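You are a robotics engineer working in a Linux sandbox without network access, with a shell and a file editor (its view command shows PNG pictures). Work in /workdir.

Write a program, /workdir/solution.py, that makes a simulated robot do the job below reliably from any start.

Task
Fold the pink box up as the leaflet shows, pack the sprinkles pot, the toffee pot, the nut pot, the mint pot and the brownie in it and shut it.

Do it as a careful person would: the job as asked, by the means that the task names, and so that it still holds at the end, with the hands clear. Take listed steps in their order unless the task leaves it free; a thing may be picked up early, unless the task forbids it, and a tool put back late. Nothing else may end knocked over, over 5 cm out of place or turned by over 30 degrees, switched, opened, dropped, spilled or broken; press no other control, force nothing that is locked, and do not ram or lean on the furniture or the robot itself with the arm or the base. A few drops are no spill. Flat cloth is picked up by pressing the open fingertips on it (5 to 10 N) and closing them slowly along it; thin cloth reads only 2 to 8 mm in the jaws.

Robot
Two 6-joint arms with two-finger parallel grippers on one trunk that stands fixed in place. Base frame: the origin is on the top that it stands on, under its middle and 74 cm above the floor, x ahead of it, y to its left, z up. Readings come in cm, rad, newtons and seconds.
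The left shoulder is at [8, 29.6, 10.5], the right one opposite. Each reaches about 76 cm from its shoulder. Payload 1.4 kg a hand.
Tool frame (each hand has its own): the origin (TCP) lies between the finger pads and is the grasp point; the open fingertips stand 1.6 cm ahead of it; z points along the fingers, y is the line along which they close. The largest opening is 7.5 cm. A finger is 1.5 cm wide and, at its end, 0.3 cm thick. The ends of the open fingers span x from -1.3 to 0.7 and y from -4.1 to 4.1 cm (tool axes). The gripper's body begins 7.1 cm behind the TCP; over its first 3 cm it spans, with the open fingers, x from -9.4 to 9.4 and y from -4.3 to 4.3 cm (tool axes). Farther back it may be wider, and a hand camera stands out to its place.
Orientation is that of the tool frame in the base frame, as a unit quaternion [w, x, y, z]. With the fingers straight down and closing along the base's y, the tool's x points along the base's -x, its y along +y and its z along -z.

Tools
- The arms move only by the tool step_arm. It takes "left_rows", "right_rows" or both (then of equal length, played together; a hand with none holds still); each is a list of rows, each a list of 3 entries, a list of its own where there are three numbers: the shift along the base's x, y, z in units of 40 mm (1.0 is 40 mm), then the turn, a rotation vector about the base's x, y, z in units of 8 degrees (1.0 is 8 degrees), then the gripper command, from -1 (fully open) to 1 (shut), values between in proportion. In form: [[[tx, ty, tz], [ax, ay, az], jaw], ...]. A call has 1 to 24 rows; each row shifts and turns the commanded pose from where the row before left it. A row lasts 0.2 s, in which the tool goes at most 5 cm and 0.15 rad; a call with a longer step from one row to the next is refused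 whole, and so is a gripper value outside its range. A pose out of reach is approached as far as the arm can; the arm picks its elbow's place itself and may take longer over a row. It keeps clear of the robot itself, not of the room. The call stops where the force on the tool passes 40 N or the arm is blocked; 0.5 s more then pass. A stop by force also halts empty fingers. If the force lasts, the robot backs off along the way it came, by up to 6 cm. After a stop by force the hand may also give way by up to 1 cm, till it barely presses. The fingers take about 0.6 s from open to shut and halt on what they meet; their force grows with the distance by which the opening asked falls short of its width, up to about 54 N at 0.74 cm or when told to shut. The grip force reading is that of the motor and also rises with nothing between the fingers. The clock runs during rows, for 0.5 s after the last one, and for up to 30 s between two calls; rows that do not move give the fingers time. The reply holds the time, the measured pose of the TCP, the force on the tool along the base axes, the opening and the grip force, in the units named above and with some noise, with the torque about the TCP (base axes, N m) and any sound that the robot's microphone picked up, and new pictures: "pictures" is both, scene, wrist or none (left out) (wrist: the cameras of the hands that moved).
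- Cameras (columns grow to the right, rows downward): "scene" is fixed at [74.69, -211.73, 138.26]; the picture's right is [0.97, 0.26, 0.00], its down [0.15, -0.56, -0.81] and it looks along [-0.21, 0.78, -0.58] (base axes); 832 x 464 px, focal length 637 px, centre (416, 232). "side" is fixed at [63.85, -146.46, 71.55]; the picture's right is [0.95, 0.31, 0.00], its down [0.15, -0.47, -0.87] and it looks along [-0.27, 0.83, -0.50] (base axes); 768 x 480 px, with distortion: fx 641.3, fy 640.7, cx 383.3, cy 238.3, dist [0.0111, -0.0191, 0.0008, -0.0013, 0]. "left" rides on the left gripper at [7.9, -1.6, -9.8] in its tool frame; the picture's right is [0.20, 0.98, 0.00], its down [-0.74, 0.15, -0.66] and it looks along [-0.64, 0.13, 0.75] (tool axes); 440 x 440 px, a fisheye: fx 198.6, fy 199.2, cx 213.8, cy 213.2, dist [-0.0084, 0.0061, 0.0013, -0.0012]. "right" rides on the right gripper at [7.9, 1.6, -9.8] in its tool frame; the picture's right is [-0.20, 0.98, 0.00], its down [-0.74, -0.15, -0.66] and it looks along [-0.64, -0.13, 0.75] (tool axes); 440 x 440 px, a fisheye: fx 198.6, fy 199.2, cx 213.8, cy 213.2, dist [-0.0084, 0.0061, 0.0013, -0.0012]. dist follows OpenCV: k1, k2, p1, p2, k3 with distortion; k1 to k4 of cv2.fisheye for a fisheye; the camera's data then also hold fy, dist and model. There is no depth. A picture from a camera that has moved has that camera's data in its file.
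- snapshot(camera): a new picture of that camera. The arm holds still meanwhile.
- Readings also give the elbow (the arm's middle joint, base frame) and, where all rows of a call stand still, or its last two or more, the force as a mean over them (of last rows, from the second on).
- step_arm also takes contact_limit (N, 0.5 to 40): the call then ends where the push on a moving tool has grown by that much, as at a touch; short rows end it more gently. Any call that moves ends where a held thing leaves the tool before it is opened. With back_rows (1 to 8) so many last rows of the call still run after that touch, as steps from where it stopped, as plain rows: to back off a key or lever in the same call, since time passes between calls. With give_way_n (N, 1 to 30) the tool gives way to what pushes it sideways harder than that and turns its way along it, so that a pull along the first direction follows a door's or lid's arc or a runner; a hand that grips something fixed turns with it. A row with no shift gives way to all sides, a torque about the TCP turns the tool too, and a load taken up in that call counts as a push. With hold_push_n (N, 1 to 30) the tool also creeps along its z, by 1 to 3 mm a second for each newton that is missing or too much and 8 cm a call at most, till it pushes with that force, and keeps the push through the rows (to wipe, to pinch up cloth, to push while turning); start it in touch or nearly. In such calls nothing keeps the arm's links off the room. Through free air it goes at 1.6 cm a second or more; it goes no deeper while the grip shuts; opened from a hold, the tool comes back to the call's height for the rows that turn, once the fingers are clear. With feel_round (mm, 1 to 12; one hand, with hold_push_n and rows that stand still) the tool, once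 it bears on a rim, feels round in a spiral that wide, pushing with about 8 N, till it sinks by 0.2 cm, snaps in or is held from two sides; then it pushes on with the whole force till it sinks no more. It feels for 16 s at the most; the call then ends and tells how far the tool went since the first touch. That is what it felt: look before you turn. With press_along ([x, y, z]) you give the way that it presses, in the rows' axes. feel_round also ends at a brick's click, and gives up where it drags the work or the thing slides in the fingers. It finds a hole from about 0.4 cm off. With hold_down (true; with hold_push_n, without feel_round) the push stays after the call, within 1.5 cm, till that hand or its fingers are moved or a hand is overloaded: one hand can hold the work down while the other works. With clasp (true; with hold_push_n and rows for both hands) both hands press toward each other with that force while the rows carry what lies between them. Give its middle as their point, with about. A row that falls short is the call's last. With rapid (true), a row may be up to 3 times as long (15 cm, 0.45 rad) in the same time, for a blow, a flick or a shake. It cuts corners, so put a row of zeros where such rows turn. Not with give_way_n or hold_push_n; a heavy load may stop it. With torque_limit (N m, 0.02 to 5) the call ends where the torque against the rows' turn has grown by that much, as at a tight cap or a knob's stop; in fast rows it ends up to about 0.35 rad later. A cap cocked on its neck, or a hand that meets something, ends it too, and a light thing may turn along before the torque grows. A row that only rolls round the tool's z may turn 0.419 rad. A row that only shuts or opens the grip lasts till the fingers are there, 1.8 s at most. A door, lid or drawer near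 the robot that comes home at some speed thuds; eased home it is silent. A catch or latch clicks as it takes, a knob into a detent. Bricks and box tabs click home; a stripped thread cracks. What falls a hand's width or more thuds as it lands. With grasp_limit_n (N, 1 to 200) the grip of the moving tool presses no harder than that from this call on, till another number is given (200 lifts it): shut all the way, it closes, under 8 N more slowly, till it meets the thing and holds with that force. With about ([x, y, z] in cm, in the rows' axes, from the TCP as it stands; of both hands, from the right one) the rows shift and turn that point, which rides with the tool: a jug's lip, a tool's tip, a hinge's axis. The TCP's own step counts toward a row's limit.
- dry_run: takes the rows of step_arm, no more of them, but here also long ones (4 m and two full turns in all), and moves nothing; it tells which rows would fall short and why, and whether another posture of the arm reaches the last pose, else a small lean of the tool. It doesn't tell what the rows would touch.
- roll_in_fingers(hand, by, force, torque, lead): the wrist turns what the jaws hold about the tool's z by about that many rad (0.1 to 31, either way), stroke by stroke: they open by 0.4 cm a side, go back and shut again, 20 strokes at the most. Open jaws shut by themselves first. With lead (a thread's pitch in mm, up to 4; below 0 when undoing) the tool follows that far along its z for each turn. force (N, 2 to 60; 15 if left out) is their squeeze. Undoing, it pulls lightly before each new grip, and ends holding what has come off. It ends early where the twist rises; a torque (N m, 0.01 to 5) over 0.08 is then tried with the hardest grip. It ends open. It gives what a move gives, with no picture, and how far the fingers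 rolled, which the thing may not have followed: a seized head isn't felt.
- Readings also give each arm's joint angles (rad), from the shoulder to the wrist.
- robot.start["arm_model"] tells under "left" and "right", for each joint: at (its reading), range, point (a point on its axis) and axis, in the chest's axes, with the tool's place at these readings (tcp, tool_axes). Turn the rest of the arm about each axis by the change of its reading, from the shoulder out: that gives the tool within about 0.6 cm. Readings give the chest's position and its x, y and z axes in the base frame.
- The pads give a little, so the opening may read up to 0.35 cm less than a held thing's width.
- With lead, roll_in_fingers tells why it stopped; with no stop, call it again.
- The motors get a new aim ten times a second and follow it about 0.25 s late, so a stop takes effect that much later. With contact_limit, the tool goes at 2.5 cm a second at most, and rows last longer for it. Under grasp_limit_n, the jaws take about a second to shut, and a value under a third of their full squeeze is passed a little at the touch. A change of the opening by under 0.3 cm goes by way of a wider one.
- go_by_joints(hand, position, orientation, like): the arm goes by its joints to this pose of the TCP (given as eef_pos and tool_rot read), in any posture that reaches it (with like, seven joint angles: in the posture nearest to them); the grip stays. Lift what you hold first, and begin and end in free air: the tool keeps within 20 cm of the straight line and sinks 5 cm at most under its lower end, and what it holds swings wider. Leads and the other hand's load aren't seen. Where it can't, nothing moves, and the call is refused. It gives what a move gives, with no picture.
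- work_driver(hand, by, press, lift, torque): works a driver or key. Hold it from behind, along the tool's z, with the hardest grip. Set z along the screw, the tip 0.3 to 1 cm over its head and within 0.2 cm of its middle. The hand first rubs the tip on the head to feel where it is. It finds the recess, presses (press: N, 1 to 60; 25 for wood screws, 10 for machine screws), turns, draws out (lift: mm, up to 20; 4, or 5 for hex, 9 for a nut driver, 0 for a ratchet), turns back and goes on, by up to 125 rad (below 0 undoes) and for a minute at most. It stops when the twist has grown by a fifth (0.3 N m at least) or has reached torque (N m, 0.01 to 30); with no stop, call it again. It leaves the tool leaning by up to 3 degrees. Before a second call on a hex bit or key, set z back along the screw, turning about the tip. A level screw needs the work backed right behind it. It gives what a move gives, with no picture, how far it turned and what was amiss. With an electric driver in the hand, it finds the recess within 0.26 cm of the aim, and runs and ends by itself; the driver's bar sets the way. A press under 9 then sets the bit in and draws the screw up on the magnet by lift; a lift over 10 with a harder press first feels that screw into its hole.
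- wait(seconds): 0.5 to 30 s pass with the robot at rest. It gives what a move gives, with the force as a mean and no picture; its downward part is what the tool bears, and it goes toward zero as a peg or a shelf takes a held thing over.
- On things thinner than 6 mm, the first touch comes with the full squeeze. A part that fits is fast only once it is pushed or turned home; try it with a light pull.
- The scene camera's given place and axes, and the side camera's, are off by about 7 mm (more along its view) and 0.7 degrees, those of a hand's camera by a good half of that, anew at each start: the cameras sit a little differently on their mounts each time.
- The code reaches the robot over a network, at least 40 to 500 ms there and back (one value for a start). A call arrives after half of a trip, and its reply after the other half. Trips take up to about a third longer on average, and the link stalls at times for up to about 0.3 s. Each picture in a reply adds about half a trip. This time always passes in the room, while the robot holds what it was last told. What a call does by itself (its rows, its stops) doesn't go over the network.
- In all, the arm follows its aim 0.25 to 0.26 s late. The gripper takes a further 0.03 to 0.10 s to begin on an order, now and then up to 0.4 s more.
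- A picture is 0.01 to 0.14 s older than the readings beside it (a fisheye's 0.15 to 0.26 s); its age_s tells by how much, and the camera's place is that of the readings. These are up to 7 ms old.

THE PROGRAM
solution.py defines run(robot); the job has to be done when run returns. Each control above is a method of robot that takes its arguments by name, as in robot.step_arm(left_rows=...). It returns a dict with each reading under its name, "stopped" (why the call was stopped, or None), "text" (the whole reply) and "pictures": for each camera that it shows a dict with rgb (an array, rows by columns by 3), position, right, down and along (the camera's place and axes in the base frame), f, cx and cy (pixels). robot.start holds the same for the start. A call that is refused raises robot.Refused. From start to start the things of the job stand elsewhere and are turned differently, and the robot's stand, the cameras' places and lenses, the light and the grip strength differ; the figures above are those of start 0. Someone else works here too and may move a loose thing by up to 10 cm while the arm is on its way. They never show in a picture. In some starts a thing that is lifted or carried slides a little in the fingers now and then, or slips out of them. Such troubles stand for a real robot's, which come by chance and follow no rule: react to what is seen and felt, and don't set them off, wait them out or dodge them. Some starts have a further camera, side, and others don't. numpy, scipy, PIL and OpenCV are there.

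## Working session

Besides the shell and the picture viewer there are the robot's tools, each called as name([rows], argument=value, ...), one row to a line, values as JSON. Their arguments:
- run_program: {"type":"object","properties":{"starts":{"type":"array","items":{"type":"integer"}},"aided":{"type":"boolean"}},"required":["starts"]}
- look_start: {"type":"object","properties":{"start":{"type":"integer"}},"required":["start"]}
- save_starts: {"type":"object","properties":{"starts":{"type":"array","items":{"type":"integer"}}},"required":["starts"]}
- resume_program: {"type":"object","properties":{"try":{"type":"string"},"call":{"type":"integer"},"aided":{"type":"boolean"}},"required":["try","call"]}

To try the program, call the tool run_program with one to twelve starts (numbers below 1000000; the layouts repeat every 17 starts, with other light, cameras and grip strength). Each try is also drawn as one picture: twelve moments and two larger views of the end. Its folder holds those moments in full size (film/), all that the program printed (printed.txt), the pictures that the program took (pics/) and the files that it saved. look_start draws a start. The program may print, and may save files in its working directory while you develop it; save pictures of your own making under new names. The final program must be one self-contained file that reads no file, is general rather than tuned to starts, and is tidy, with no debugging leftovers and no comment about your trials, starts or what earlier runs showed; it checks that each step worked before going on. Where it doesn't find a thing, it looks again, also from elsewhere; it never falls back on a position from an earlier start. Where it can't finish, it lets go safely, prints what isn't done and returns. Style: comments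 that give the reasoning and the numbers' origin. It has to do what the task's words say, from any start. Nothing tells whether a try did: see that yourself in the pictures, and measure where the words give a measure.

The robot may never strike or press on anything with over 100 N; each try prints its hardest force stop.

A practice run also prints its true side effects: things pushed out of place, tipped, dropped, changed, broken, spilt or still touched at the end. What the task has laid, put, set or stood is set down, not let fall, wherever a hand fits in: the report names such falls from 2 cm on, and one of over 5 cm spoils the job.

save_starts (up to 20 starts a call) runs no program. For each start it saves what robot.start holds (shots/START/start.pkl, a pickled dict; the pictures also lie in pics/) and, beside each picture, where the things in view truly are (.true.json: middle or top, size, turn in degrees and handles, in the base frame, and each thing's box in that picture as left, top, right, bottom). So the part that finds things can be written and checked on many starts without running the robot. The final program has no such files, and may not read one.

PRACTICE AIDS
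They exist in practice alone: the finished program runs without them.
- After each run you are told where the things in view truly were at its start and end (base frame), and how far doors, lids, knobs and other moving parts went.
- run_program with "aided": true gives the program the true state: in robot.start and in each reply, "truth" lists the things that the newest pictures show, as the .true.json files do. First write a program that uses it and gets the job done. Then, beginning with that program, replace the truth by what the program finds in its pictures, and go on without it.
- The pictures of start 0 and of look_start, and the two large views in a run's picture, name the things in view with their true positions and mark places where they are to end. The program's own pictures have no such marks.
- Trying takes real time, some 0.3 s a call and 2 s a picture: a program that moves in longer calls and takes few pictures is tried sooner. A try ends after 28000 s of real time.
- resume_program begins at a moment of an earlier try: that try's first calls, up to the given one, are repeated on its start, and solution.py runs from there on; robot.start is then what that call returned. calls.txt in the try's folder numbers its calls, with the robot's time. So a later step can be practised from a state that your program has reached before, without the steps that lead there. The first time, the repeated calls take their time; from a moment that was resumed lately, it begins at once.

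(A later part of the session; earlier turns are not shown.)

```bash
cd /workdir; cat src/20_hand.py src/25_find.py
```

```text
# ---------------------------------------------------------------- one hand
TIP = 1.6
MIRROR = np.diag([1.0, -1.0, 1.0])
# State of the calibration: 6 joint offsets, 3 sags, camera mount (3 turns, 3 shifts), box x, y, yaw, its creases.
JOINTS, SAG, TURN, SHIFT, BOX, FOLDS = slice(0, 6), slice(6, 9), slice(9, 12), slice(12, 15), slice(15, 18), slice(18, None)
STATE = 18 + len(CREASES)


# The hand's outermost points in tool axes: open fingertips, body, camera.
HULL = np.array([(x, y, z) for y in (-4.3, 4.3) for x, z in ((0, 1.7), (-9.4, -7.1), (2, -7.1))] + [(10, y, -9) for y in (-1, 4)])
BODY = HULL[HULL[:, 2] < 0]


def lowest(p, R):
    return p[2] + (HULL @ R[2]).min()


def hover(p, R, over):
    """This pose raised till the hand is so high over the table; tilted outward where the wrist's stop calls for it."""
    for tilt in range(0, 50, 4):
        Q = rot(np.cross(outward(p), Z), tilt) @ R
        q = p + Z * max(0, over - lowest(p, Q))
        if margin(q, Q) > 0.05: return q, Q
    return p + Z * max(0, over - lowest(p, R)), R


def mirrored(name):
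    return name[:-1] + {'L': 'R', 'R': 'L'}.get(name[-1], name[-1])


class Hand:
    """Moves one arm in true coordinates, and learns from the box how these differ from the readings."""
    def __init__(s, robot, name):
        s.robot, s.name = robot, name
        s.M = MIRROR if name == 'left' else np.eye(3)
        s.x = np.zeros(STATE); s.x[SAG] = np.radians([0.14, 0.27, 0.55])
        s.P = np.diag(np.r_[np.radians([1.0, 2, 2, 2.5, 2.5, 3]), np.radians([0.06, 0.12, 0.3]), np.radians([0.5] * 3), [0.4] * 3, 2, 2, 0.1, [0.002] * len(CREASES)] ** 2)
        s.read(robot.start); s.sync(); s.gap = s.opening; s.limit = None

    def read(s, reply):
        s.reply = reply; w, *v = reply[s.name + '_tool_rot']
        s.read_p = s.M @ np.array(reply[s.name + '_eef_pos'], float)
        s.read_R = s.M @ Rotation.from_quat([*v, w]).as_matrix() @ s.M
        s.force = s.M @ np.array(reply[s.name + '_wrist_force'], float)
        s.opening = reply[s.name + '_opening']

    def picture(s, pic):
        if s.name == 'right': return pic
        pic = dict(pic, rgb=np.ascontiguousarray(pic['rgb'][:, ::-1]), cx=pic['rgb'].shape[1] - 1 - pic['cx'])
        for key, sign in (('position', 1), ('right', -1), ('down', 1), ('along', 1)): pic[key] = sign * MIRROR @ pic[key]
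        if pic.get('model') == 'radial': pic['dist'] = np.array(pic['dist']) * [1, 1, 1, -1, 1]
        return pic

    @staticmethod
    def levers(p, R):
        _, axes, at = joints(p, R)
        masses = ((1.2, (at[1] + at[2]) / 2, 1), (1.0, (at[2] + at[3]) / 2, 2), (0.6, at[4], 3), (0.9, p - 12 * R[:, 2], 3))
        out = np.cross(axes[1], Z)
        return axes, at, np.array([sum(0.0981 * m * ((c - at[j]) @ out) for m, c, last in masses if j <= last) for j in (1, 2, 3)])

    def bent(s, p, R, sign):
        """Reading -> truth (sign 1), truth -> reading (sign -1)."""
        axes, at, torque = s.levers(p, R); d = s.x[JOINTS].copy(); d[1:4] += s.x[SAG] * torque
        for j in range(5, -1, -1):
            H = exp(sign * d[j] * axes[j]); p, R = at[j] + H @ (p - at[j]), H @ R
        return p, R

    def pose(s): return s.bent(s.read_p, s.read_R, 1)

    def sync(s):
        s.cmd = s.read_p, s.read_R; s.bias = np.zeros(6)

    def aim(s): return s.bent(*s.cmd, 1)

    def move(s, way, speed=3.0, turn=7.0, rest=0, picture=False, trimmed=False, may_stop=False, **options):
        """Through the poses (place, axes, gap; None: as before) at cm and degrees a row. Returns why it stopped."""
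        last, steps = (*s.aim(), s.gap), [(*s.cmd, s.gap)]; asked = []
        if way and not trimmed: s.bias = np.zeros(6)
        for p, R, g in way:
            pose = last[0] if p is None else p + s.bias[:3], last[1] if R is None else exp(s.bias[3:]) @ R, last[2] if g is None else g
            # The robot refuses a row of over 5 cm or 8.6 degrees, and ends the call at one out of reach.
            for q, Q, gap in steps_to(last, pose, speed, turn):
                steps += steps_to(steps[-1], (*within_reach(*s.bent(q, Q, -1)), gap), 4.9, 8.5); asked.append((*s.bent(q, Q, -1), gap))
            last = pose
        steps = steps[1:] + steps[-1:] * rest
        CHECK(s, asked)
        while steps:
            part, steps, rows = steps[:24], steps[24:], []
            for p, R, g in part:
                turned = log(s.M @ R @ s.cmd[1].T @ s.M)
                # The jaws make a change of under 0.3 cm by way of a wider opening, which would let go.
                if abs(g - s.gap) < 0.33 and 0 < g < 7.4: g = s.gap
                rows.append([(s.M @ (p - s.cmd[0]) / 4).tolist(), (np.degrees(turned) / 8).tolist(), float(np.clip(1 - g / 3.75, -1, 1))])
                s.cmd, s.gap = (p, R), g
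            s.read(s.robot.step_arm(**{s.name + '_rows': rows}, pictures='wrist' if picture and not steps else 'none', **options))
            why = s.reply['stopped'] or ('out of reach' if 'out of reach' in s.reply['text'] else None)
            if why:
                s.sync(); break
        if way or why: SHOW(s)
        if why and not may_stop: raise Stopped(why)
        return why

    def go(s, p=None, R=None, gap=None, **options): return s.move([(p, R, gap)], **options)

    def note_lag(s):
        q, Q = s.pose(); a, A = s.aim(); s.bias = np.r_[a - q, log(A @ Q.T)]

    def trim(s, p, R, **options):
        """In free air: take out what the joints' friction left of the way."""
        s.note_lag()
        return s.go(p, R, rest=1, trimmed=True, **options)

    def press(s, way, **options):
        """A move against card that is not gripped: the robot may take its sliding for a lost load, and stop."""
        bias = s.bias
        for pose in way:
            for last in (False, False, True):
                s.bias = bias; why = s.go(*pose, trimmed=True, may_stop=not last, **options)
                if not why: break
                if 'left the tool' not in why: raise Stopped(why)

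    def track(s, way, most=26.0, **options):
        """Push something that gives: each step asks for as much more as the soft arm fell short at the last one."""
        for pose in way:
            s.note_lag(); s.press([pose], **{'speed': 2.0, 'turn': 8.0, **options}); TIPS(s, pose)
            if np.linalg.norm(s.force) > most: raise Stopped('the card does not give')

    def settle(s, p, R, gap=None, within=0.13, **options):
        why = s.go(p, R, gap, **options)
        for _ in range(3):
            if why or np.linalg.norm(s.pose()[0] - p) < within: break
            why = s.trim(p, R)
        return why

    def travel(s, p, R, gap=None, over=9.0, **options):
        """Up, across by the joints (which keeps them off their stops), and down to this pose."""
        a, b = hover(*s.pose(), over), hover(p, R, over)
        qa, qb = joints(*a)[0], joints(*b)[0]
        n = max(1, math.ceil(np.abs(qb - qa).max() / 0.12))
        across = [hover(*forward(qa + (qb - qa) * t), over) for t in np.arange(1, n + 1) / n]
        across = [(q + outward(q) * max(0, 10.5 - foot_room(q, Q)), Q) for q, Q in across]
        return s.move([(*a, None)] + [(*q, gap) for q in across] + [(p, R, gap)], **{'speed': 4.0, 'turn': 8.0, **options})

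    def withdraw(s, back, up=0.0, gap=None, **options):
        """Back along the fingers, and up."""
        p, R = s.pose(); p1 = p - back * R[:, 2]
        return s.move([(*hover(q, R, -9), gap) for q in (p1, p1 + up / 2 * Z, p1 + up * Z)[back == 0:3 if up else 1]], **options)

    def draw_in(s, toward=None):
        """Fold the arm to 25 cm from its shoulder, where it can swing past the leaflet; then swing it to this bearing."""
        for b in [joints(*s.pose())[0][0]] + ([] if toward is None else [math.radians(toward)]):
            s.travel(*forward([b, -0.37, 1.94, 1.07, math.pi / 2, 0]), 7.5, grasp_limit_n=200)

    # ---- the box frame
    def box(s): return np.array([*s.x[BOX][:2], 0.0]), rot(Z, math.degrees(s.x[BOX][2]))

    def at(s, *q):
        c, B = s.box(); return c + B @ np.array(q, float).ravel()

    def dir(s, *v): return s.box()[1] @ np.array(v, float).ravel()

    def on(s, panel, p, R, box=None, **angles):
        """Where a pose given on the flat blank gets to with this panel, for the box's present or given place."""
        Rs, ts = placements({**s.angles, **angles}); k = NAMES.index(panel); c, B = box or s.box()
        return c + B @ (Rs[k] @ np.array(p, float) + ts[k]), B @ Rs[k] @ R

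    def put(s, box):
        s.x[BOX] = *box[0][:2], math.radians(bearing(box[1][:, 0]))

    @property
    def angles(s): return dict(zip(CREASES, np.degrees(s.x[FOLDS])))

    def expect(s, spread=8.0, **angles):
        """These creases have been bent to about these angles."""
        for name, a in angles.items():
            i = 18 + CREASES.index(name); s.x[i] = math.radians(a)
            s.P[i, :] = s.P[:, i] = 0; s.P[i, i] = math.radians(spread) ** 2

    def hear(s, other):
        """Take over what the other hand knows of the box; in the mirrored world left and right change places."""
        s.x[BOX] = other.x[BOX] * [1, -1, -1] + [0, 0, math.pi]
        s.P[BOX, :] = s.P[:, BOX] = 0; s.loosen(1.5, 2.5)
        s.expect(1.5, **{mirrored(n): a for n, a in other.angles.items()})

    def loosen(s, cm, degrees):
        s.P[BOX, BOX] += np.diag([cm, cm, math.radians(degrees)]) ** 2

    # ---- seeing
    def view(s, fresh=True):
        if fresh: s.move([], rest=1, picture=True)
        pic = s.picture(s.reply['pictures'][s.name]); told = Camera(pic)
        v = View(pic); v.opening = s.opening; v.read_pose = s.read_p, s.read_R
        v.mount = s.read_R.T @ (told.p - s.read_p), s.read_R.T @ told.R
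        s.place(v)
        v.block(hand_outline(s.opening, v, v.tool_R, v.tool_p))
        return v

    def place(s, v):
        v.tool_p, v.tool_R = s.bent(*v.read_pose, 1)
        v.p, v.R = v.tool_p + v.tool_R @ (v.mount[0] + s.x[SHIFT]), v.tool_R @ exp(s.x[TURN]) @ v.mount[1]

    def learn_mount(s, views):
        """The fingertips' place in the picture tells how the camera sits on its mount."""
        for side in (-1, 1):
            for _ in range(2):
                found = []
                for v in views:
                    tip = APEX * [1, side, 1] + [0, side * v.opening / 2, 0]
                    def pixel(x): return v.lens((tip - v.mount[0] - x[SHIFT]) @ exp(x[TURN]) @ v.mount[1])
                    a = find_apex(v, pixel(s.x))
                    if a is not None: found.append(a - pixel(s.x))
            if not found: continue
            H = np.stack([(pixel(s.x + 1e-4 * e) - pixel(s.x)) / 1e-4 for e in np.eye(STATE)], 1)
            K = s.P @ H.T @ np.linalg.inv(H @ s.P @ H.T + 0.7 ** 2 * np.eye(2))
            s.x = s.x + K @ np.median(found, 0); s.P = s.P - K @ H @ s.P

    def fit(s, v):
        """Lay the box on this picture, and learn from it. The box stands on the table and the hand is free."""
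        s.place(v); c, B = s.box(); axes, at, torque = s.levers(v.tool_p, v.tool_R)
        H = np.zeros((6, STATE)); H[:, JOINTS] = np.vstack([axes.T, np.cross(axes, v.p - at).T])
        H[:, SAG] = H[:, 1:4] * torque; H[:3, TURN] = H[3:, SHIFT] = v.tool_R
        H[3:5, 15:17] = -np.eye(2); H[:, 17] = -np.r_[Z, np.cross(Z, v.p - c)]
        H = np.vstack([B.T @ H[:3], B.T @ H[3:], np.eye(STATE)[FOLDS]])
        # What the model leaves out acts mostly as play in the wrist.
        play = H[:, 3:6] * math.radians(0.2)
        C = H @ s.P @ H.T + play @ play.T + np.diag([math.radians(0.1) ** 2] * 3 + [0.06 ** 2] * 3 + [math.radians(0.2) ** 2] * len(CREASES))
        f = fit_card(v, B.T @ v.R, B.T @ (v.p - c), C, s.angles, (30, 22, 14, 8, 5, 3, 2.5))
        if f is None: return None
        K = s.P @ H.T @ np.linalg.inv(C)
        s.x = s.x + K @ f['x']; s.P = s.P - K @ (C - f['cov']) @ K.T; s.P = (s.P + s.P.T) / 2
        return f

    def study(s, views, moved=(1.0, 2.0), **unsure):
        """Fit the views after something has moved. unsure: crease -> angles that it may have, the likeliest first."""
        s.loosen(*moved); x, P = s.x.copy(), s.P.copy()
        def attempt(guess):
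            s.x, s.P = x.copy(), P.copy(); s.expect(**guess)
            fits = [s.fit(v) for v in views]
            return sum(f['score'] for f in fits if f), guess, s.x, s.P, fits
        top = attempt({name: guesses[0] for name, guesses in unsure.items()})
        for name, guesses in unsure.items():
            for a in guesses[1:]:
                other = attempt({**top[1], name: a})
                if other[0] > top[0] + 4: top = other
        _, _, s.x, s.P, fits = top
        FIT(s, views, fits, unsure)
        return fits


# ---------------------------------------------------------------- finding the blank
def pink_mask(view):
    """+1 on the card, -1 elsewhere, 0 where the hand hides the view. log(R B / G^2) is 0.35 on the card and -0.1 on wood, whatever the light."""
    r, g, b = np.moveaxis(cv2.GaussianBlur(view.rgb.astype(np.float32), (0, 0), 1.2) + 6, 2, 0)
    return (np.where(np.log(r * b / g ** 2) > 0.12, 1, -1) * view.open).astype(np.float32)


def ground(centre, half, step, z=0.0):
    """A square grid of points at this height."""
    a = np.arange(-half, half + 1e-6, step)
    return np.stack(np.broadcast_arrays(centre[0] + a[:, None], centre[1] + a[None], z), -1)


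def pink_middle(view):
    """The middle of the largest pink patch round the robot; the leaflet's drawings are far smaller than the blank."""
    P = ground((10, 0), 70, 1.0)
    n, _, stats, middles = cv2.connectedComponentsWithStats((sample(pink_mask(view), view.project(P)) > 0).astype(np.uint8))
    if n < 2 or stats[1:, 4].max() < 200: return None
    col, row = middles[1 + np.argmax(stats[1:, 4])]
    return P[round(row), round(col)]


def pink_places(views, angles, box, cm, degrees):
    """The places round this one where the card's faces cover the most pink, the best first."""
    xy = ground((0, 8), 28, 2.0)[..., :2].reshape(-1, 2); k = panel_at(xy); xy, k = xy[k >= 0], k[k >= 0]
    Rs, ts = placements(angles); faces = np.einsum('nij,nj->ni', Rs[k][:, :, :2], xy) + ts[k]
    middle = faces.mean(0) * [1, 1, 0]; shifts = ground(box[0] + box[1] @ middle, cm, 1.5).reshape(-1, 3)
    masks, found = [pink_mask(v) for v in views], []
    for turn in np.arange(-degrees, degrees, 5.0):
        B = rot(Z, turn) @ box[1]; P = shifts[:, None] + (faces - middle) @ B.T
        score = sum((sample(m, v.project(P)) * ((P - v.p) @ v.R[:, 2] > 0)).sum(1) for v, m in zip(views, masks))
        found.append((score.max(), turn, (shifts[score.argmax()] - B @ middle, B)))
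    found.sort(key=lambda f: -f[0]); kept = []
    for f in found:
        if all(abs(wrap(f[1] - other[1])) > 12 for other in kept): kept.append(f)
    return [f[2] for f in kept[:3]]


def overhead(h, radius, toward, z, tilt=0.0, lean=0.0, roll=0.0):
    """A picture with the TCP so far from the shoulder at this bearing."""
    out = heading(toward); p = SHOULDER * [1, 1, 0] + radius * out + z * Z
    h.travel(*hover(p, rot(out, lean) @ upright(p, tilt, roll), 4.5), 7.5, over=4.5, grasp_limit_n=200)
    return h.view()


# Radius, bearing from the blank's front, height, tilt, lean and roll: each joint stands differently in some of them.
ROUND = ((26, 0, 14, 8, 0, 0), (29, 0, 18, 25, 0, 0), (34, 0, 8, 20, 0, 0), (27, 15, 7, 10, -25, 0), (29, 0, 8, 5, 0, 70),
         (28, -20, 7, 25, 25, 0), (29, 0, 7, 10, 0, -60), (21, 0, 6, -10, 0, 0))
```

```bash
cd /workdir; cat src/30_fold.py src/40_lid.py
```

```text
# ---------------------------------------------------------------- looking at the box
def place(s, n, yaw):
    """A place for the box: s along the table's edge, n away from it, from the robot's middle."""
    return np.array([s + n, n - s, 0]) / math.sqrt(2), rot(Z, yaw)


def between(a, b, n=6):
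    turn = wrap(bearing(b[1][:, 0]) - bearing(a[1][:, 0]))
    return [(a[0] + (b[0] - a[0]) * t, rot(Z, turn * t) @ a[1]) for t in np.arange(1, n + 1) / n]


def upright(p, tilt=0.0, roll=0.0):
    """Fingers down and tilted outward, camera toward the shoulder."""
    return rot(np.cross(outward(p), Z), tilt) @ frame(-Z, -outward(p)) @ rot(Z, roll)


def glance(h, x, y, z, roll=0.0, over=8.0):
    """A picture with the fingers over this point of the box."""
    p = h.at(x, y, z); h.travel(*hover(p, upright(p, 0 if roll else 12, roll), 0), 7.5, over=over, grasp_limit_n=200)
    return h.view()


def look(h, y, z=11.0, moved=(1.0, 2.0), **unsure):
    """Look at the box from its left and from its right: one view alone leaves a wall's angle open."""
    p, R = h.pose(); first = math.copysign(70, joints(p, R)[0][5])
    return h.study([glance(h, 0, y, z, roll) for roll in (first, -first)], moved, **unsure)


def best(plans):
    """Of several lists of poses, the index of the one that keeps farthest from the joints' stops, and the hand's body from the table."""
    def room(p, R): return min(0.3, margin(p, R), (p[2] + (BODY @ R[2]).min() - 0.7) / 5)
    return int(np.argmax([min(room(*q[:2]) for q in plan) - 0.002 * i for i, plan in enumerate(plans)]))


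# ---------------------------------------------------------------- side walls
REACH = 1.7
WALLS = place(48, -8, 66)


def pinch_ear(h, side):
    """One finger holds the side wall down, the other takes the ear's end and tilts it up."""
    name = 'earF' + 'LR'[side > 0]; angle = h.angles[name]; top = 44 - angle
    o, u = h.at(side * 10.8, -8.8, 0), h.dir(-Y); axis = np.cross(u, Z)
    def pose(cam, pitch, at, z, lean, gap, press=0.0):
        R = rot(axis, lean) @ rot(-u * np.sign(cam @ axis), pitch) @ frame(-Z, cam)
        tip = o + at * u + Z * (z + 0.45 * abs(R[2, 0]) + max(0, 0.3 * math.sin(math.radians(lean))))
        return loaded(tip + gap / 2 * rot(axis, lean) @ u - REACH * R[:, 2], R, -press * Z, tip)
    ways = [(h.dir(c * X), pitch) for pitch in (0, 8, -8, 16, -16) for c in (-side, side)]
    way = ways[best([[pose(*w, -1, 4, -3, 7.4), pose(*w, -1, 0, top, 6)] for w in ways])]
    p, R = pose(*way, -1, 1.3 + 5 * math.sin(math.radians(angle)), -3, 7.45)
    h.travel(p + 1.5 * Z, R, 7.45, over=7); h.settle(p, R)
    h.go(*pose(*way, -1, 0, -3, 7.45), speed=0.5, trimmed=True)
    h.go(*pose(*way, -1.2, 0, -3, 1 + 5.92 * math.cos(math.radians(angle))), 0, rest=2, grasp_limit_n=11, trimmed=True)
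    gap = min(h.opening, 7)
    h.move([(*pose(*way, -1 + 0.6 * t, 0.35, top * t, gap - 0.8 * t, 12), 0) for t in (0.2, 0.4, 0.6, 0.8, 1)], turn=8, trimmed=True)
    p, R = h.pose(); h.go(p - 0.5 * R[:, 2] + 0.3 * Z, R, 7.5, grasp_limit_n=200)
    h.go(p - 3 * R[:, 2] + 3 * Z)
    h.study([glance(h, side * 6, -9, 9, over=6)], **{name: (20, 5, 35)})
    return h.angles[name]


def lift_side(h, side, to=None):
    """Clamp the raised ear across its two edges: it is a lever for the side wall, and a handle for the blank."""
    wall, ear = 'side' + 'LR'[side > 0], 'earF' + 'LR'[side > 0]; to = to or h.box()
    p = (side * 11.33, -8.8 - 3.5 * math.cos(math.radians(h.angles[ear])), 2.2)
    grips = [rot(-X, pitch) @ frame(-Z, Y) for pitch in (8, 14, 2, 20)]
    R = grips[best([[h.on(wall, p, R), h.on(wall, p, R, to, **{wall: 62})] for R in grips])]
    q, Q = h.on(wall, p, R)
    h.travel(q + 3 * Z, Q, 6.5, over=7); h.settle(q + 0.4 * Z, Q, within=0.2)
    h.go(q, Q, trimmed=True); h.go(None, None, 0, rest=2, grasp_limit_n=40, trimmed=True)
    if np.linalg.norm(to[0] - h.box()[0]) > 0.1:
        h.move([(*h.on(wall, p, R, b), 0) for b in between(h.box(), to)], speed=1.5, turn=4, trimmed=True); h.put(to)
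    h.move([(*h.on(wall, p, R, **{wall: a}), 0) for a in (10, 20, 30, 40, 50, 62, 50, 40, 30)], turn=6, trimmed=True)
    h.go(None, None, 6.5, grasp_limit_n=200, trimmed=True)
    q, Q = h.pose(); h.go(q - 5 * Q[:, 2])
    look(h, -4, 9, **{wall: (26, 10), ear: (h.angles[ear],)})


WIDTH = {'side': 5.15, 'wing': 4.35, 'flap': 4.2}


def astride(name, along, pitch, cam, wall, hand, gap, depth=2.1):
    """A pose on the flat parent panel: the jaws lie astride this panel's free edge, turned about its crease by `hand`,
    and the outer pad's tip touches the panel, which is turned by `wall`, so deep below that edge."""
    at, axis = axis_of(name); out = np.cross(Z, axis)
    R = rot(axis, hand) @ frame(rot(Z, pitch) @ -out, cam * axis)
    tip = at + along * axis + rot(axis, wall) @ ((WIDTH[name[:4]] - depth) * out - CARD / 2 * Z)
    return tip + rot(axis, hand) @ Z * gap / 2 - REACH * R[:, 2], R


# The hand's lean and gap while the outer finger goes over the crease to the one that presses on the card.
FLATTEN = ((10, 6.8), (20, 6.1), (30, 5.4), (32, 4.7), (32, 4.0), (32, 3.2), (29, 2.4), (21, 1.9), (10, 1.5))


def flatten(h, name, spots):
    """Fold an upright panel flat on its parent: one finger holds that down, just beyond the panel's sweep."""
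    at, axis = axis_of(name); out = np.cross(Z, axis); width = WIDTH[name[:4]]; c, B = h.box()
    anchor = min(width + 0.4, 7.0 - width * math.cos(math.radians(h.angles[name])))
    def pose(along, pitch, cam, lean, gap, z=0.0, press=0.0):
        R = rot(axis, lean) @ rot(out, pitch) @ frame(-Z, cam * axis)
        tip = at + along * axis - anchor * out + Z * (CARD / 2 + z + 0.45 * abs(R[2, 0]) + 0.3 * math.sin(math.radians(lean)))
        p = tip + gap / 2 * rot(axis, lean) @ out - REACH * R[:, 2]
        return (*loaded(c + B @ p, B @ R, -press * B @ (Z + 0.1 * out), c + B @ tip), gap)
    grips = [(np.array([*spot, 0]) @ axis, pitch, cam) for spot in spots for pitch in (0, 10, -10, 20, -20) for cam in (1, -1)]
    grip = grips[best([[pose(*g, 0, 7.5, 6)] + [pose(*g, *w) for w in FLATTEN] for g in grips])]
    h.travel(*pose(*grip, 0, 7.5, 5.5), over=7, grasp_limit_n=25); h.settle(*pose(*grip, 0, 7.5, 0.8), within=0.2, speed=2)
    h.go(*pose(*grip, 0, 7.5, 0, 16), rest=1, trimmed=True)
    for w in FLATTEN:
        h.go(*pose(*grip, *w, 0, 20), turn=8, trimmed=True)
    PEEK(h)
    h.move([pose(*grip, *w, 0, 16) for w in FLATTEN[-2::-1]] + [pose(*grip, 0, 7.5, 0, 8), pose(*grip, 0, 7.5, 6)], turn=8, trimmed=True)


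def fold_side(h, side):
    """Clamp the half-raised side wall and fold it flat on the base, since it springs back by about 75 degrees."""
    wall, ear = 'side' + 'LR'[side > 0], 'earF' + 'LR'[side > 0]
    up = [(a, a, CARD) for a in np.linspace(45, 153, 11)]
    def pose(grip, *where, **more): return h.on('base', *astride(wall, *grip, *where, **more))
    grips = [(side * 3.2, side * pitch, -side) for pitch in (15, 22, 30, 38)]
    grip = grips[best([[pose(g, *w) for w in up] for g in grips])]
    # The lower finger goes in just under the wall's edge.
    q, Q = pose(grip, 45, 45, CARD); normal = h.dir(-side, 0, 1) / math.sqrt(2); gap = 4.0
    edge = h.on(wall, (side * 13.8, 0, 0), Q)[0]
    start = q + normal * ((edge - q) @ normal - 0.5 + gap / 2) + 0.4 * Q[:, 2]
    h.travel(start - 4 * Q[:, 2], Q, gap, over=7); h.settle(start - 3 * Q[:, 2], Q, within=0.2)
    h.go(start, Q, speed=1.5, trimmed=True)
    h.move([(start + (q - start) / 2, Q, 2.0), (q, Q, 0)], speed=0.5, rest=2, grasp_limit_n=40, trimmed=True)
    h.move([(*pose(grip, *w), 0) for w in up + up[-2:3:-1]], turn=6, trimmed=True)
    h.go(None, None, 3, grasp_limit_n=200, trimmed=True)
    q, Q = h.pose(); h.go(q - 5 * Q[:, 2])
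    look(h, -2, **{wall: (80, 50, 25), ear: (-2, 15), 'earB' + ear[-1]: (-2,)})


def tipped(box, hinge, degrees):
    """The box's pose when it is turned about the crease at this y, which stays on the table."""
    c, B = box; at = c + B @ [0, hinge, 0]; H = rot(B[:, 0], degrees)
    return at + H @ (c - at), H @ B


def carry(h, *stations, spots=(0, -5, 5), depth=2.6):
    """Hold the box by a side wall and take it through these poses, each a list of small steps."""
    plans = []
    for side in (-1, 1):
        wall = 'side' + 'LR'[side > 0]
        for y in spots:
            for pitch in (10, 25, 18, -5, -20):
                for cam in (Y, -Y):
                    p, R = (side * (13.8 + REACH - depth), y, CARD / 2), frame(rot(Z, side * pitch) @ (-side * X), cam)
                    plans.append([h.on(wall, p, R, b) for b in [h.box()] + sum(stations, [])])
    (q, Q), *way = plans[best(plans)]
    h.travel(q - (depth + 1) * Q[:, 2], Q, 3.5, grasp_limit_n=200); h.go(q, Q, speed=1.5)
    h.go(None, None, 0, rest=2, grasp_limit_n=200)
    for steps in stations:
        h.move([(*w, 0) for w in way[:len(steps)]], speed=1.5, turn=4, rest=1); way = way[len(steps):]
    h.put(stations[-1][-1])
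    h.go(None, None, 3)
    q, Q = h.pose(); h.go(q - (depth + 2.4) * Q[:, 2])


# ---------------------------------------------------------------- the second hand
def hold_down(g, h, x, y, force=14, tilt=30, roll=0):
    """The other hand presses on this point of the card, so that the box stays where it is."""
    h.draw_in(-50); g.hear(h); g.draw_in(bearing(g.at(-x, y, 0) - SHOULDER))
    views = [g.view()]
    for back, z in ((8, 12), (0, 5)):
        p = g.at(-x, y, z); p -= back * outward(p)
        g.travel(*hover(p, upright(p, 20), 0), over=5); views.append(g.view())
    g.learn_mount(views); g.study(views, (0, 0))
    tip = g.at(-x, y, CARD)
    R = upright(tip, tilt, roll); p = tip - min(FINGERS[:4] @ R.T, key=lambda q: q[2])
    g.move([(p + 6.5 * Z, R, 0), (p + 2.5 * Z, R, 0)], speed=2); g.note_lag()
    g.go(p, R, speed=0.7, trimmed=True); g.go(*loaded(p, R, -force * Z, tip), speed=0.7, turn=2, rest=2, trimmed=True)


def let_go(g):
    p, R = g.pose(); g.go(p + 0.5 * Z, R, speed=1.0, turn=3); g.go(p + 7 * Z, R); g.draw_in()


# ---------------------------------------------------------------- ears
EARS = place(54, -1, 45)
# The edges of the shut fingers in tool axes, from the tip 5 cm up, as the hand's camera shows them.
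FINGERS = np.array([(x, side * (0.3 + 0.2 * d), 1.6 - d) for d in np.arange(0, 5.1, 0.25)
                    for x in (-0.7 - 0.65 * d, 0.7 + 0.08 * d) for side in (-1, 1)])


def touch(point, push, R, depth):
    """The TCP's place when the shut fingers, reaching so far below this point of an upright card's
    top edge, touch it from behind; and the slope of the side that touches."""
    rim = (FINGERS - TIP * Z) @ R.T
    near = (rim[rim[:, 2] < depth] @ push).max()
    return point - depth * Z - near * push - TIP * R[:, 2], (near - (rim[:4] @ push).max()) / depth


def fold_ear(h, side, end, peak):
    """Push the ear round with the shut fingers, far past square."""
    ear = 'ear' + 'FB'[end > 0] + 'LR'[side > 0]; start = h.angles[ear]
    def path(tilt, roll, swing):
        way, slopes = [], []
        for a in (start - 16, *np.linspace(start, peak, 12)):
            point, A = h.on(ear, (side * 13.5, end * 13.1, 0), np.eye(3), **{ear: a})
            R = upright(point, tilt, roll + side * end * swing * (a - peak / 2))
            p, slope = touch(point, unit(A[:, 2] * [1, 1, 0]), R, 2.4)
            way.append((p, R)); slopes.append(slope)
        return min(0.2, min(margin(*q) for q in [(way[0][0] + 3.5 * Z, way[0][1])] + way)) - 0.2 * np.mean(slopes[4:]) - 0.0005 * abs(tilt), way
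    _, way = max((path(tilt, roll, swing) for tilt in (-10, 0, 10, 20, 30) for roll in (-80, -40, 0, 40, 80) for swing in (-0.4, 0, 0.4)), key=lambda w: w[0])
    p, R = way[0]
    h.travel(p + 3.5 * Z, R, 0, grasp_limit_n=200)
    h.move([(*q, 0) for q in way], speed=1.5, rest=1); PEEK(h)
    h.move([(*q, 0) for q in way[-2:5:-1]] + [(*hover(*way[6], 7), 0)], speed=2)
    look(h, end * 2 - 4, **{ear: (0.55 * peak, 30, 0), 'side' + ear[-1]: (h.angles['side' + ear[-1]],)})


# ---------------------------------------------------------------- the front wall
FRONT = place(33, 0, 43)


def across(h, y, z, gap, lean, push=(0.0, 0.0)):
    """Jaws along the box, with the tip of the leading pad at this place and pushing so hard (y, z)."""
    R = h.box()[1] @ rot(X, lean) @ rot(-Y, 22) @ frame(-Z, -X); tip = h.at(0.3, y, z + 0.17)
    ahead = h.dir(rot(X, lean) @ Y)
    return (*loaded(tip - gap / 2 * ahead - REACH * R[:, 2], R, h.dir(0, *push), tip), gap)


def on_front(panel, y, z, front, top=0.0, inner=0.0):
    """Where this point of the flat blank's middle line gets to, and the normal of the panel's outside."""
    Rs, ts = placements(dict(front=front, top=top, inner=inner)); k = NAMES.index(panel)
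    return Rs[k] @ [0, y, z] + ts[k], -Rs[k][:, 2]


def square_side(h, side, y=-6.0):
    """Push a side wall upright and let it come back slowly: the crease's friction then keeps it as steep as it can rest."""
    wall = 'side' + 'LR'[side > 0]
    def path(tilt, roll):
        way, slopes = [], []
        for a in np.linspace(52, 104, 7):
            point, _ = h.on(wall, (side * 13.8, y, 0), np.eye(3), **{wall: a}); R = upright(point, tilt, roll)
            p, slope = touch(point, h.dir(-side * X), R, 1.4)
            way.append((p, R, 0)); slopes.append(slope)
        return min(0.2, min(margin(*q[:2]) for q in [(way[0][0] + 3.5 * Z, way[0][1])] + way)) - 0.2 * np.mean(slopes) - 0.0005 * abs(tilt), way
    _, way = max((path(tilt, roll) for tilt in (-30, -20, -10, 0, 10, 20) for roll in range(-100, 101, 20)), key=lambda w: w[0])
    p, R, _ = way[0]
    h.travel(p + 3.5 * Z, R, 0, grasp_limit_n=200)
    h.move(way, speed=1.5, rest=1); PEEK(h)
    h.move(way[-2:1:-1], speed=0.2); PEEK(h)
    h.withdraw(0, 5)


class SideHold:
    """The other hand holds its near side wall and presses it on the table; its readings tell if the box slides."""
    def __init__(s, g, y=3.5):
        s.g, s.y, s.p = g, y, (-(13.8 + REACH - 2.8), y, CARD / 2)
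        grips = [frame(rot(Z, -pitch) @ X, cam) for pitch in (20, 25, 30, 35) for cam in (Y, -Y)]
        s.R = grips[best([[g.on('sideL', s.p, R), g.on('sideL', s.p, R, sideL=90)] for R in grips])]
        q, Q = g.on('sideL', s.p, s.R)
        g.travel(q - 4 * Q[:, 2], Q, 4.0, grasp_limit_n=200); g.go(q, Q, speed=1.5); g.note_lag()
        g.go(q, Q, 0, rest=2, trimmed=True); s.stand(g.angles['sideL'])

    def stand(s, degrees, force=24):
        g = s.g; way = [g.on('sideL', s.p, s.R, sideL=a) for a in np.linspace(g.angles['sideL'], degrees, 4)[1:]]
        g.move([(*loaded(*w, -force * Z, g.at(-8.65, s.y, 0)), 0) for w in way], speed=1.0, turn=4, rest=1, trimmed=True)
        g.expect(2, sideL=degrees)

    def crease(s, h):
        """The point of the wall's crease under the jaws, and the crease's bearing, as the first hand sees them."""
        s.g.read(h.reply); p, R = s.g.pose(); R = R @ s.R.T
        return MIRROR @ (p + R @ [-8.65 - s.p[0], 0, 0]), bearing(MIRROR @ R[:, 1])

    def tie(s, h): s.tied = h.box(), s.crease(h)

    def follow(s, h):
        ((c, B), (p0, a0)), (p, a) = s.tied, s.crease(h); H = rot(Z, a - a0)
        h.put((p + H @ (c - p0), H @ B)); print('      follow', B.T @ (h.box()[0] - c), round(a - a0, 1))


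def roll_front(h, hold):
    """Push the front wall up against the side that the other hand holds, press the inner wall over the ears, and squeeze the two together."""
    gap = 4.1
    def under(front, lean, gap, more=0.0):
        edge, _ = on_front('inner', -19.8, 0, front); ahead, down = rot(X, lean) @ Y, rot(X, lean) @ -Z
        depth = min(1.5, (edge[2] - 0.55 - gap * ahead[2]) / -down[2])
        tip = edge + depth * down - (0.3 + 0.2 * depth) * ahead + more * Y
        return across(h, tip[1], tip[2], gap, lean)
    def on_inner(bend):
        top = min(0.85 * bend, 85)
        return on_front('inner', np.interp(bend, (40, 90, 180), (-18.3, -17.9, -18.2)), 0, 90.5, top, bend - top)[0]
    def over(ahead, down):
        lean = max(3, 18 - ahead / 5)
        return across(h, on_inner(ahead)[1] - 0.3 * np.clip((100 - ahead) / 20, 0, 1), on_inner(down)[2], gap, lean)
    def bent():
        p, R = h.pose(); c, B = h.box(); tip = B.T @ (p + REACH * R[:, 2] - c) + (gap / 2 + 0.3) * Y
        return math.degrees(math.atan2(tip[1] + 9.15, tip[2] - 5.5))
    def step(pose): h.track([pose], most=34); hold.follow(h)
    hold.tie(h); start = h.angles['front']; p, R, _ = under(start, 24, 0, -1.5)
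    h.travel(p + 0.3 * Z, R, 0, over=9)
    for front, lean, opening in ((start, 24, 0), (start / 2 + 23, 23, 0), (46, 22, 0), (58, 20, gap), (72, 20, gap)): step(under(front, lean, opening))
    PEEK(h); hold.stand(92); h.read(hold.g.reply); hold.follow(h); PEEK(h)
    step(under(82, 20, gap)); step(over(0, 0))
    for _ in range(14):
        bend = max(0, bent()); print('      bend', round(bend)); PEEK(h)
        if bend > 104: break
        step(over(bend + 18, bend + np.interp(bend, (30, 80), (4, 14))))
    else: raise Stopped('the inner wall does not go over')
    g = hold.g; p, R = g.pose(); g.go(p, R, speed=1, turn=3); g.go(None, None, 2.5); PEEK(h)
    for bend in (125, 142, 158, 172):
        tip = on_inner(bend); h.track([across(h, tip[1], tip[2], tip[1] + 9.3, 0)], most=34, grasp_limit_n=40); PEEK(h)
    h.note_lag(); h.press([(*across(h, -8.3, 1.6, 1.0, 0)[:2], 0)], speed=0.6, rest=3); PEEK(h)
    h.go(None, None, 3, grasp_limit_n=200); h.withdraw(0, 6); PEEK(h)


def seat_tabs(h):
    """Press on the fold over each tab, so that it goes fully into its slot."""
    for x in (-3.5, 3.5):
        tip = h.at(x, -8.6, 5.45)
        ways = [rot(h.dir(-Y), pitch) @ frame(-Z, h.dir(0, cam, 0)) for pitch in (0, 10, -10, 20) for cam in (1, -1)]
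        R = ways[best([[(tip + 5 * Z - REACH * R[:, 2], R)] for R in ways])]; p = tip - REACH * R[:, 2]
        h.travel(p + 2 * Z, R, 0, over=8); h.settle(p + 0.8 * Z, R)
        h.go(*loaded(p, R, -22 * Z, tip), speed=0.6, rest=2, trimmed=True); PEEK(h); h.go(p + 3 * Z, R)
    PEEK(h)


# ---------------------------------------------------------------- the lid
FAR = place(78, -11, 48)


def tilt_back(box, degrees):
    """Steps that stand the tray up on its back wall by so much, and put it down again."""
    up = [tipped(box, 9.15, -a) for a in np.linspace(0, degrees, 10)]
    return [up[1:], up[-2::-1]]


def fold_edge(h, name):
    """Clamp a wing or the flap while the lid stands off the table, take the lid down and fold it over."""
    at, axis = axis_of(name); out = np.cross(Z, axis); flat = dict(back=0, lid=0)
    first, top = (max(40, h.angles['back'] + h.angles['lid'] + 20), 124) if name == 'flap' else (32, 142)
    def pose(grip, a): return h.on('lid', *astride(name, *grip, a, a, CARD), **flat)
    def path(grip):
        crease = at + grip[0] * axis
        lift = h.on('lid', crease, np.eye(3))[0] - h.at(crease)
        q, Q = pose(grip, first); normal = h.dir(rot(axis, first) @ Z)
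        edge = h.on(name, crease + WIDTH[name[:4]] * out - CARD / 2 * Z, Q)[0]
        start = q + lift; start = start + normal * ((edge - start) @ normal - 0.6 + gap / 2) + 0.3 * Q[:, 2]
        return [(start - 4 * Q[:, 2], Q), (start, Q), (q + lift, Q)] + [pose(grip, a) for a in np.linspace(first + 25, top, 8)]
    gap = 4.5; spots = (0, 3, -3) if name == 'flap' else (26 * axis[1], 28 * axis[1])
    ways = [path((along, pitch, cam)) for along in spots for pitch in (0, 15, -15, 25, -25, 33, -33) for cam in (1, -1)]
    before, start, shut, *way = ways[best(ways)]
    h.travel(*before, gap, over=9, grasp_limit_n=200); h.settle(before[0] + before[1][:, 2], before[1], within=0.2)
    h.go(*start, speed=1.5, trimmed=True); PEEK(h)
    h.move([((start[0] + shut[0]) / 2, start[1], 2.2), (*shut, 0)], speed=0.5, rest=2, grasp_limit_n=40, trimmed=True); PEEK(h)
    h.move([(*w, 0) for w in way], turn=6, trimmed=True); PEEK(h)
    h.move([(*w, 0) for w in way[-2:0:-1]], turn=6, trimmed=True)
    h.go(None, None, 3, grasp_limit_n=200, trimmed=True); h.withdraw(6); PEEK(h)
    look(h, 24, 13, **{name: (0.53 * top, 30, 0)}, back=(8, 20), lid=(0,))
```

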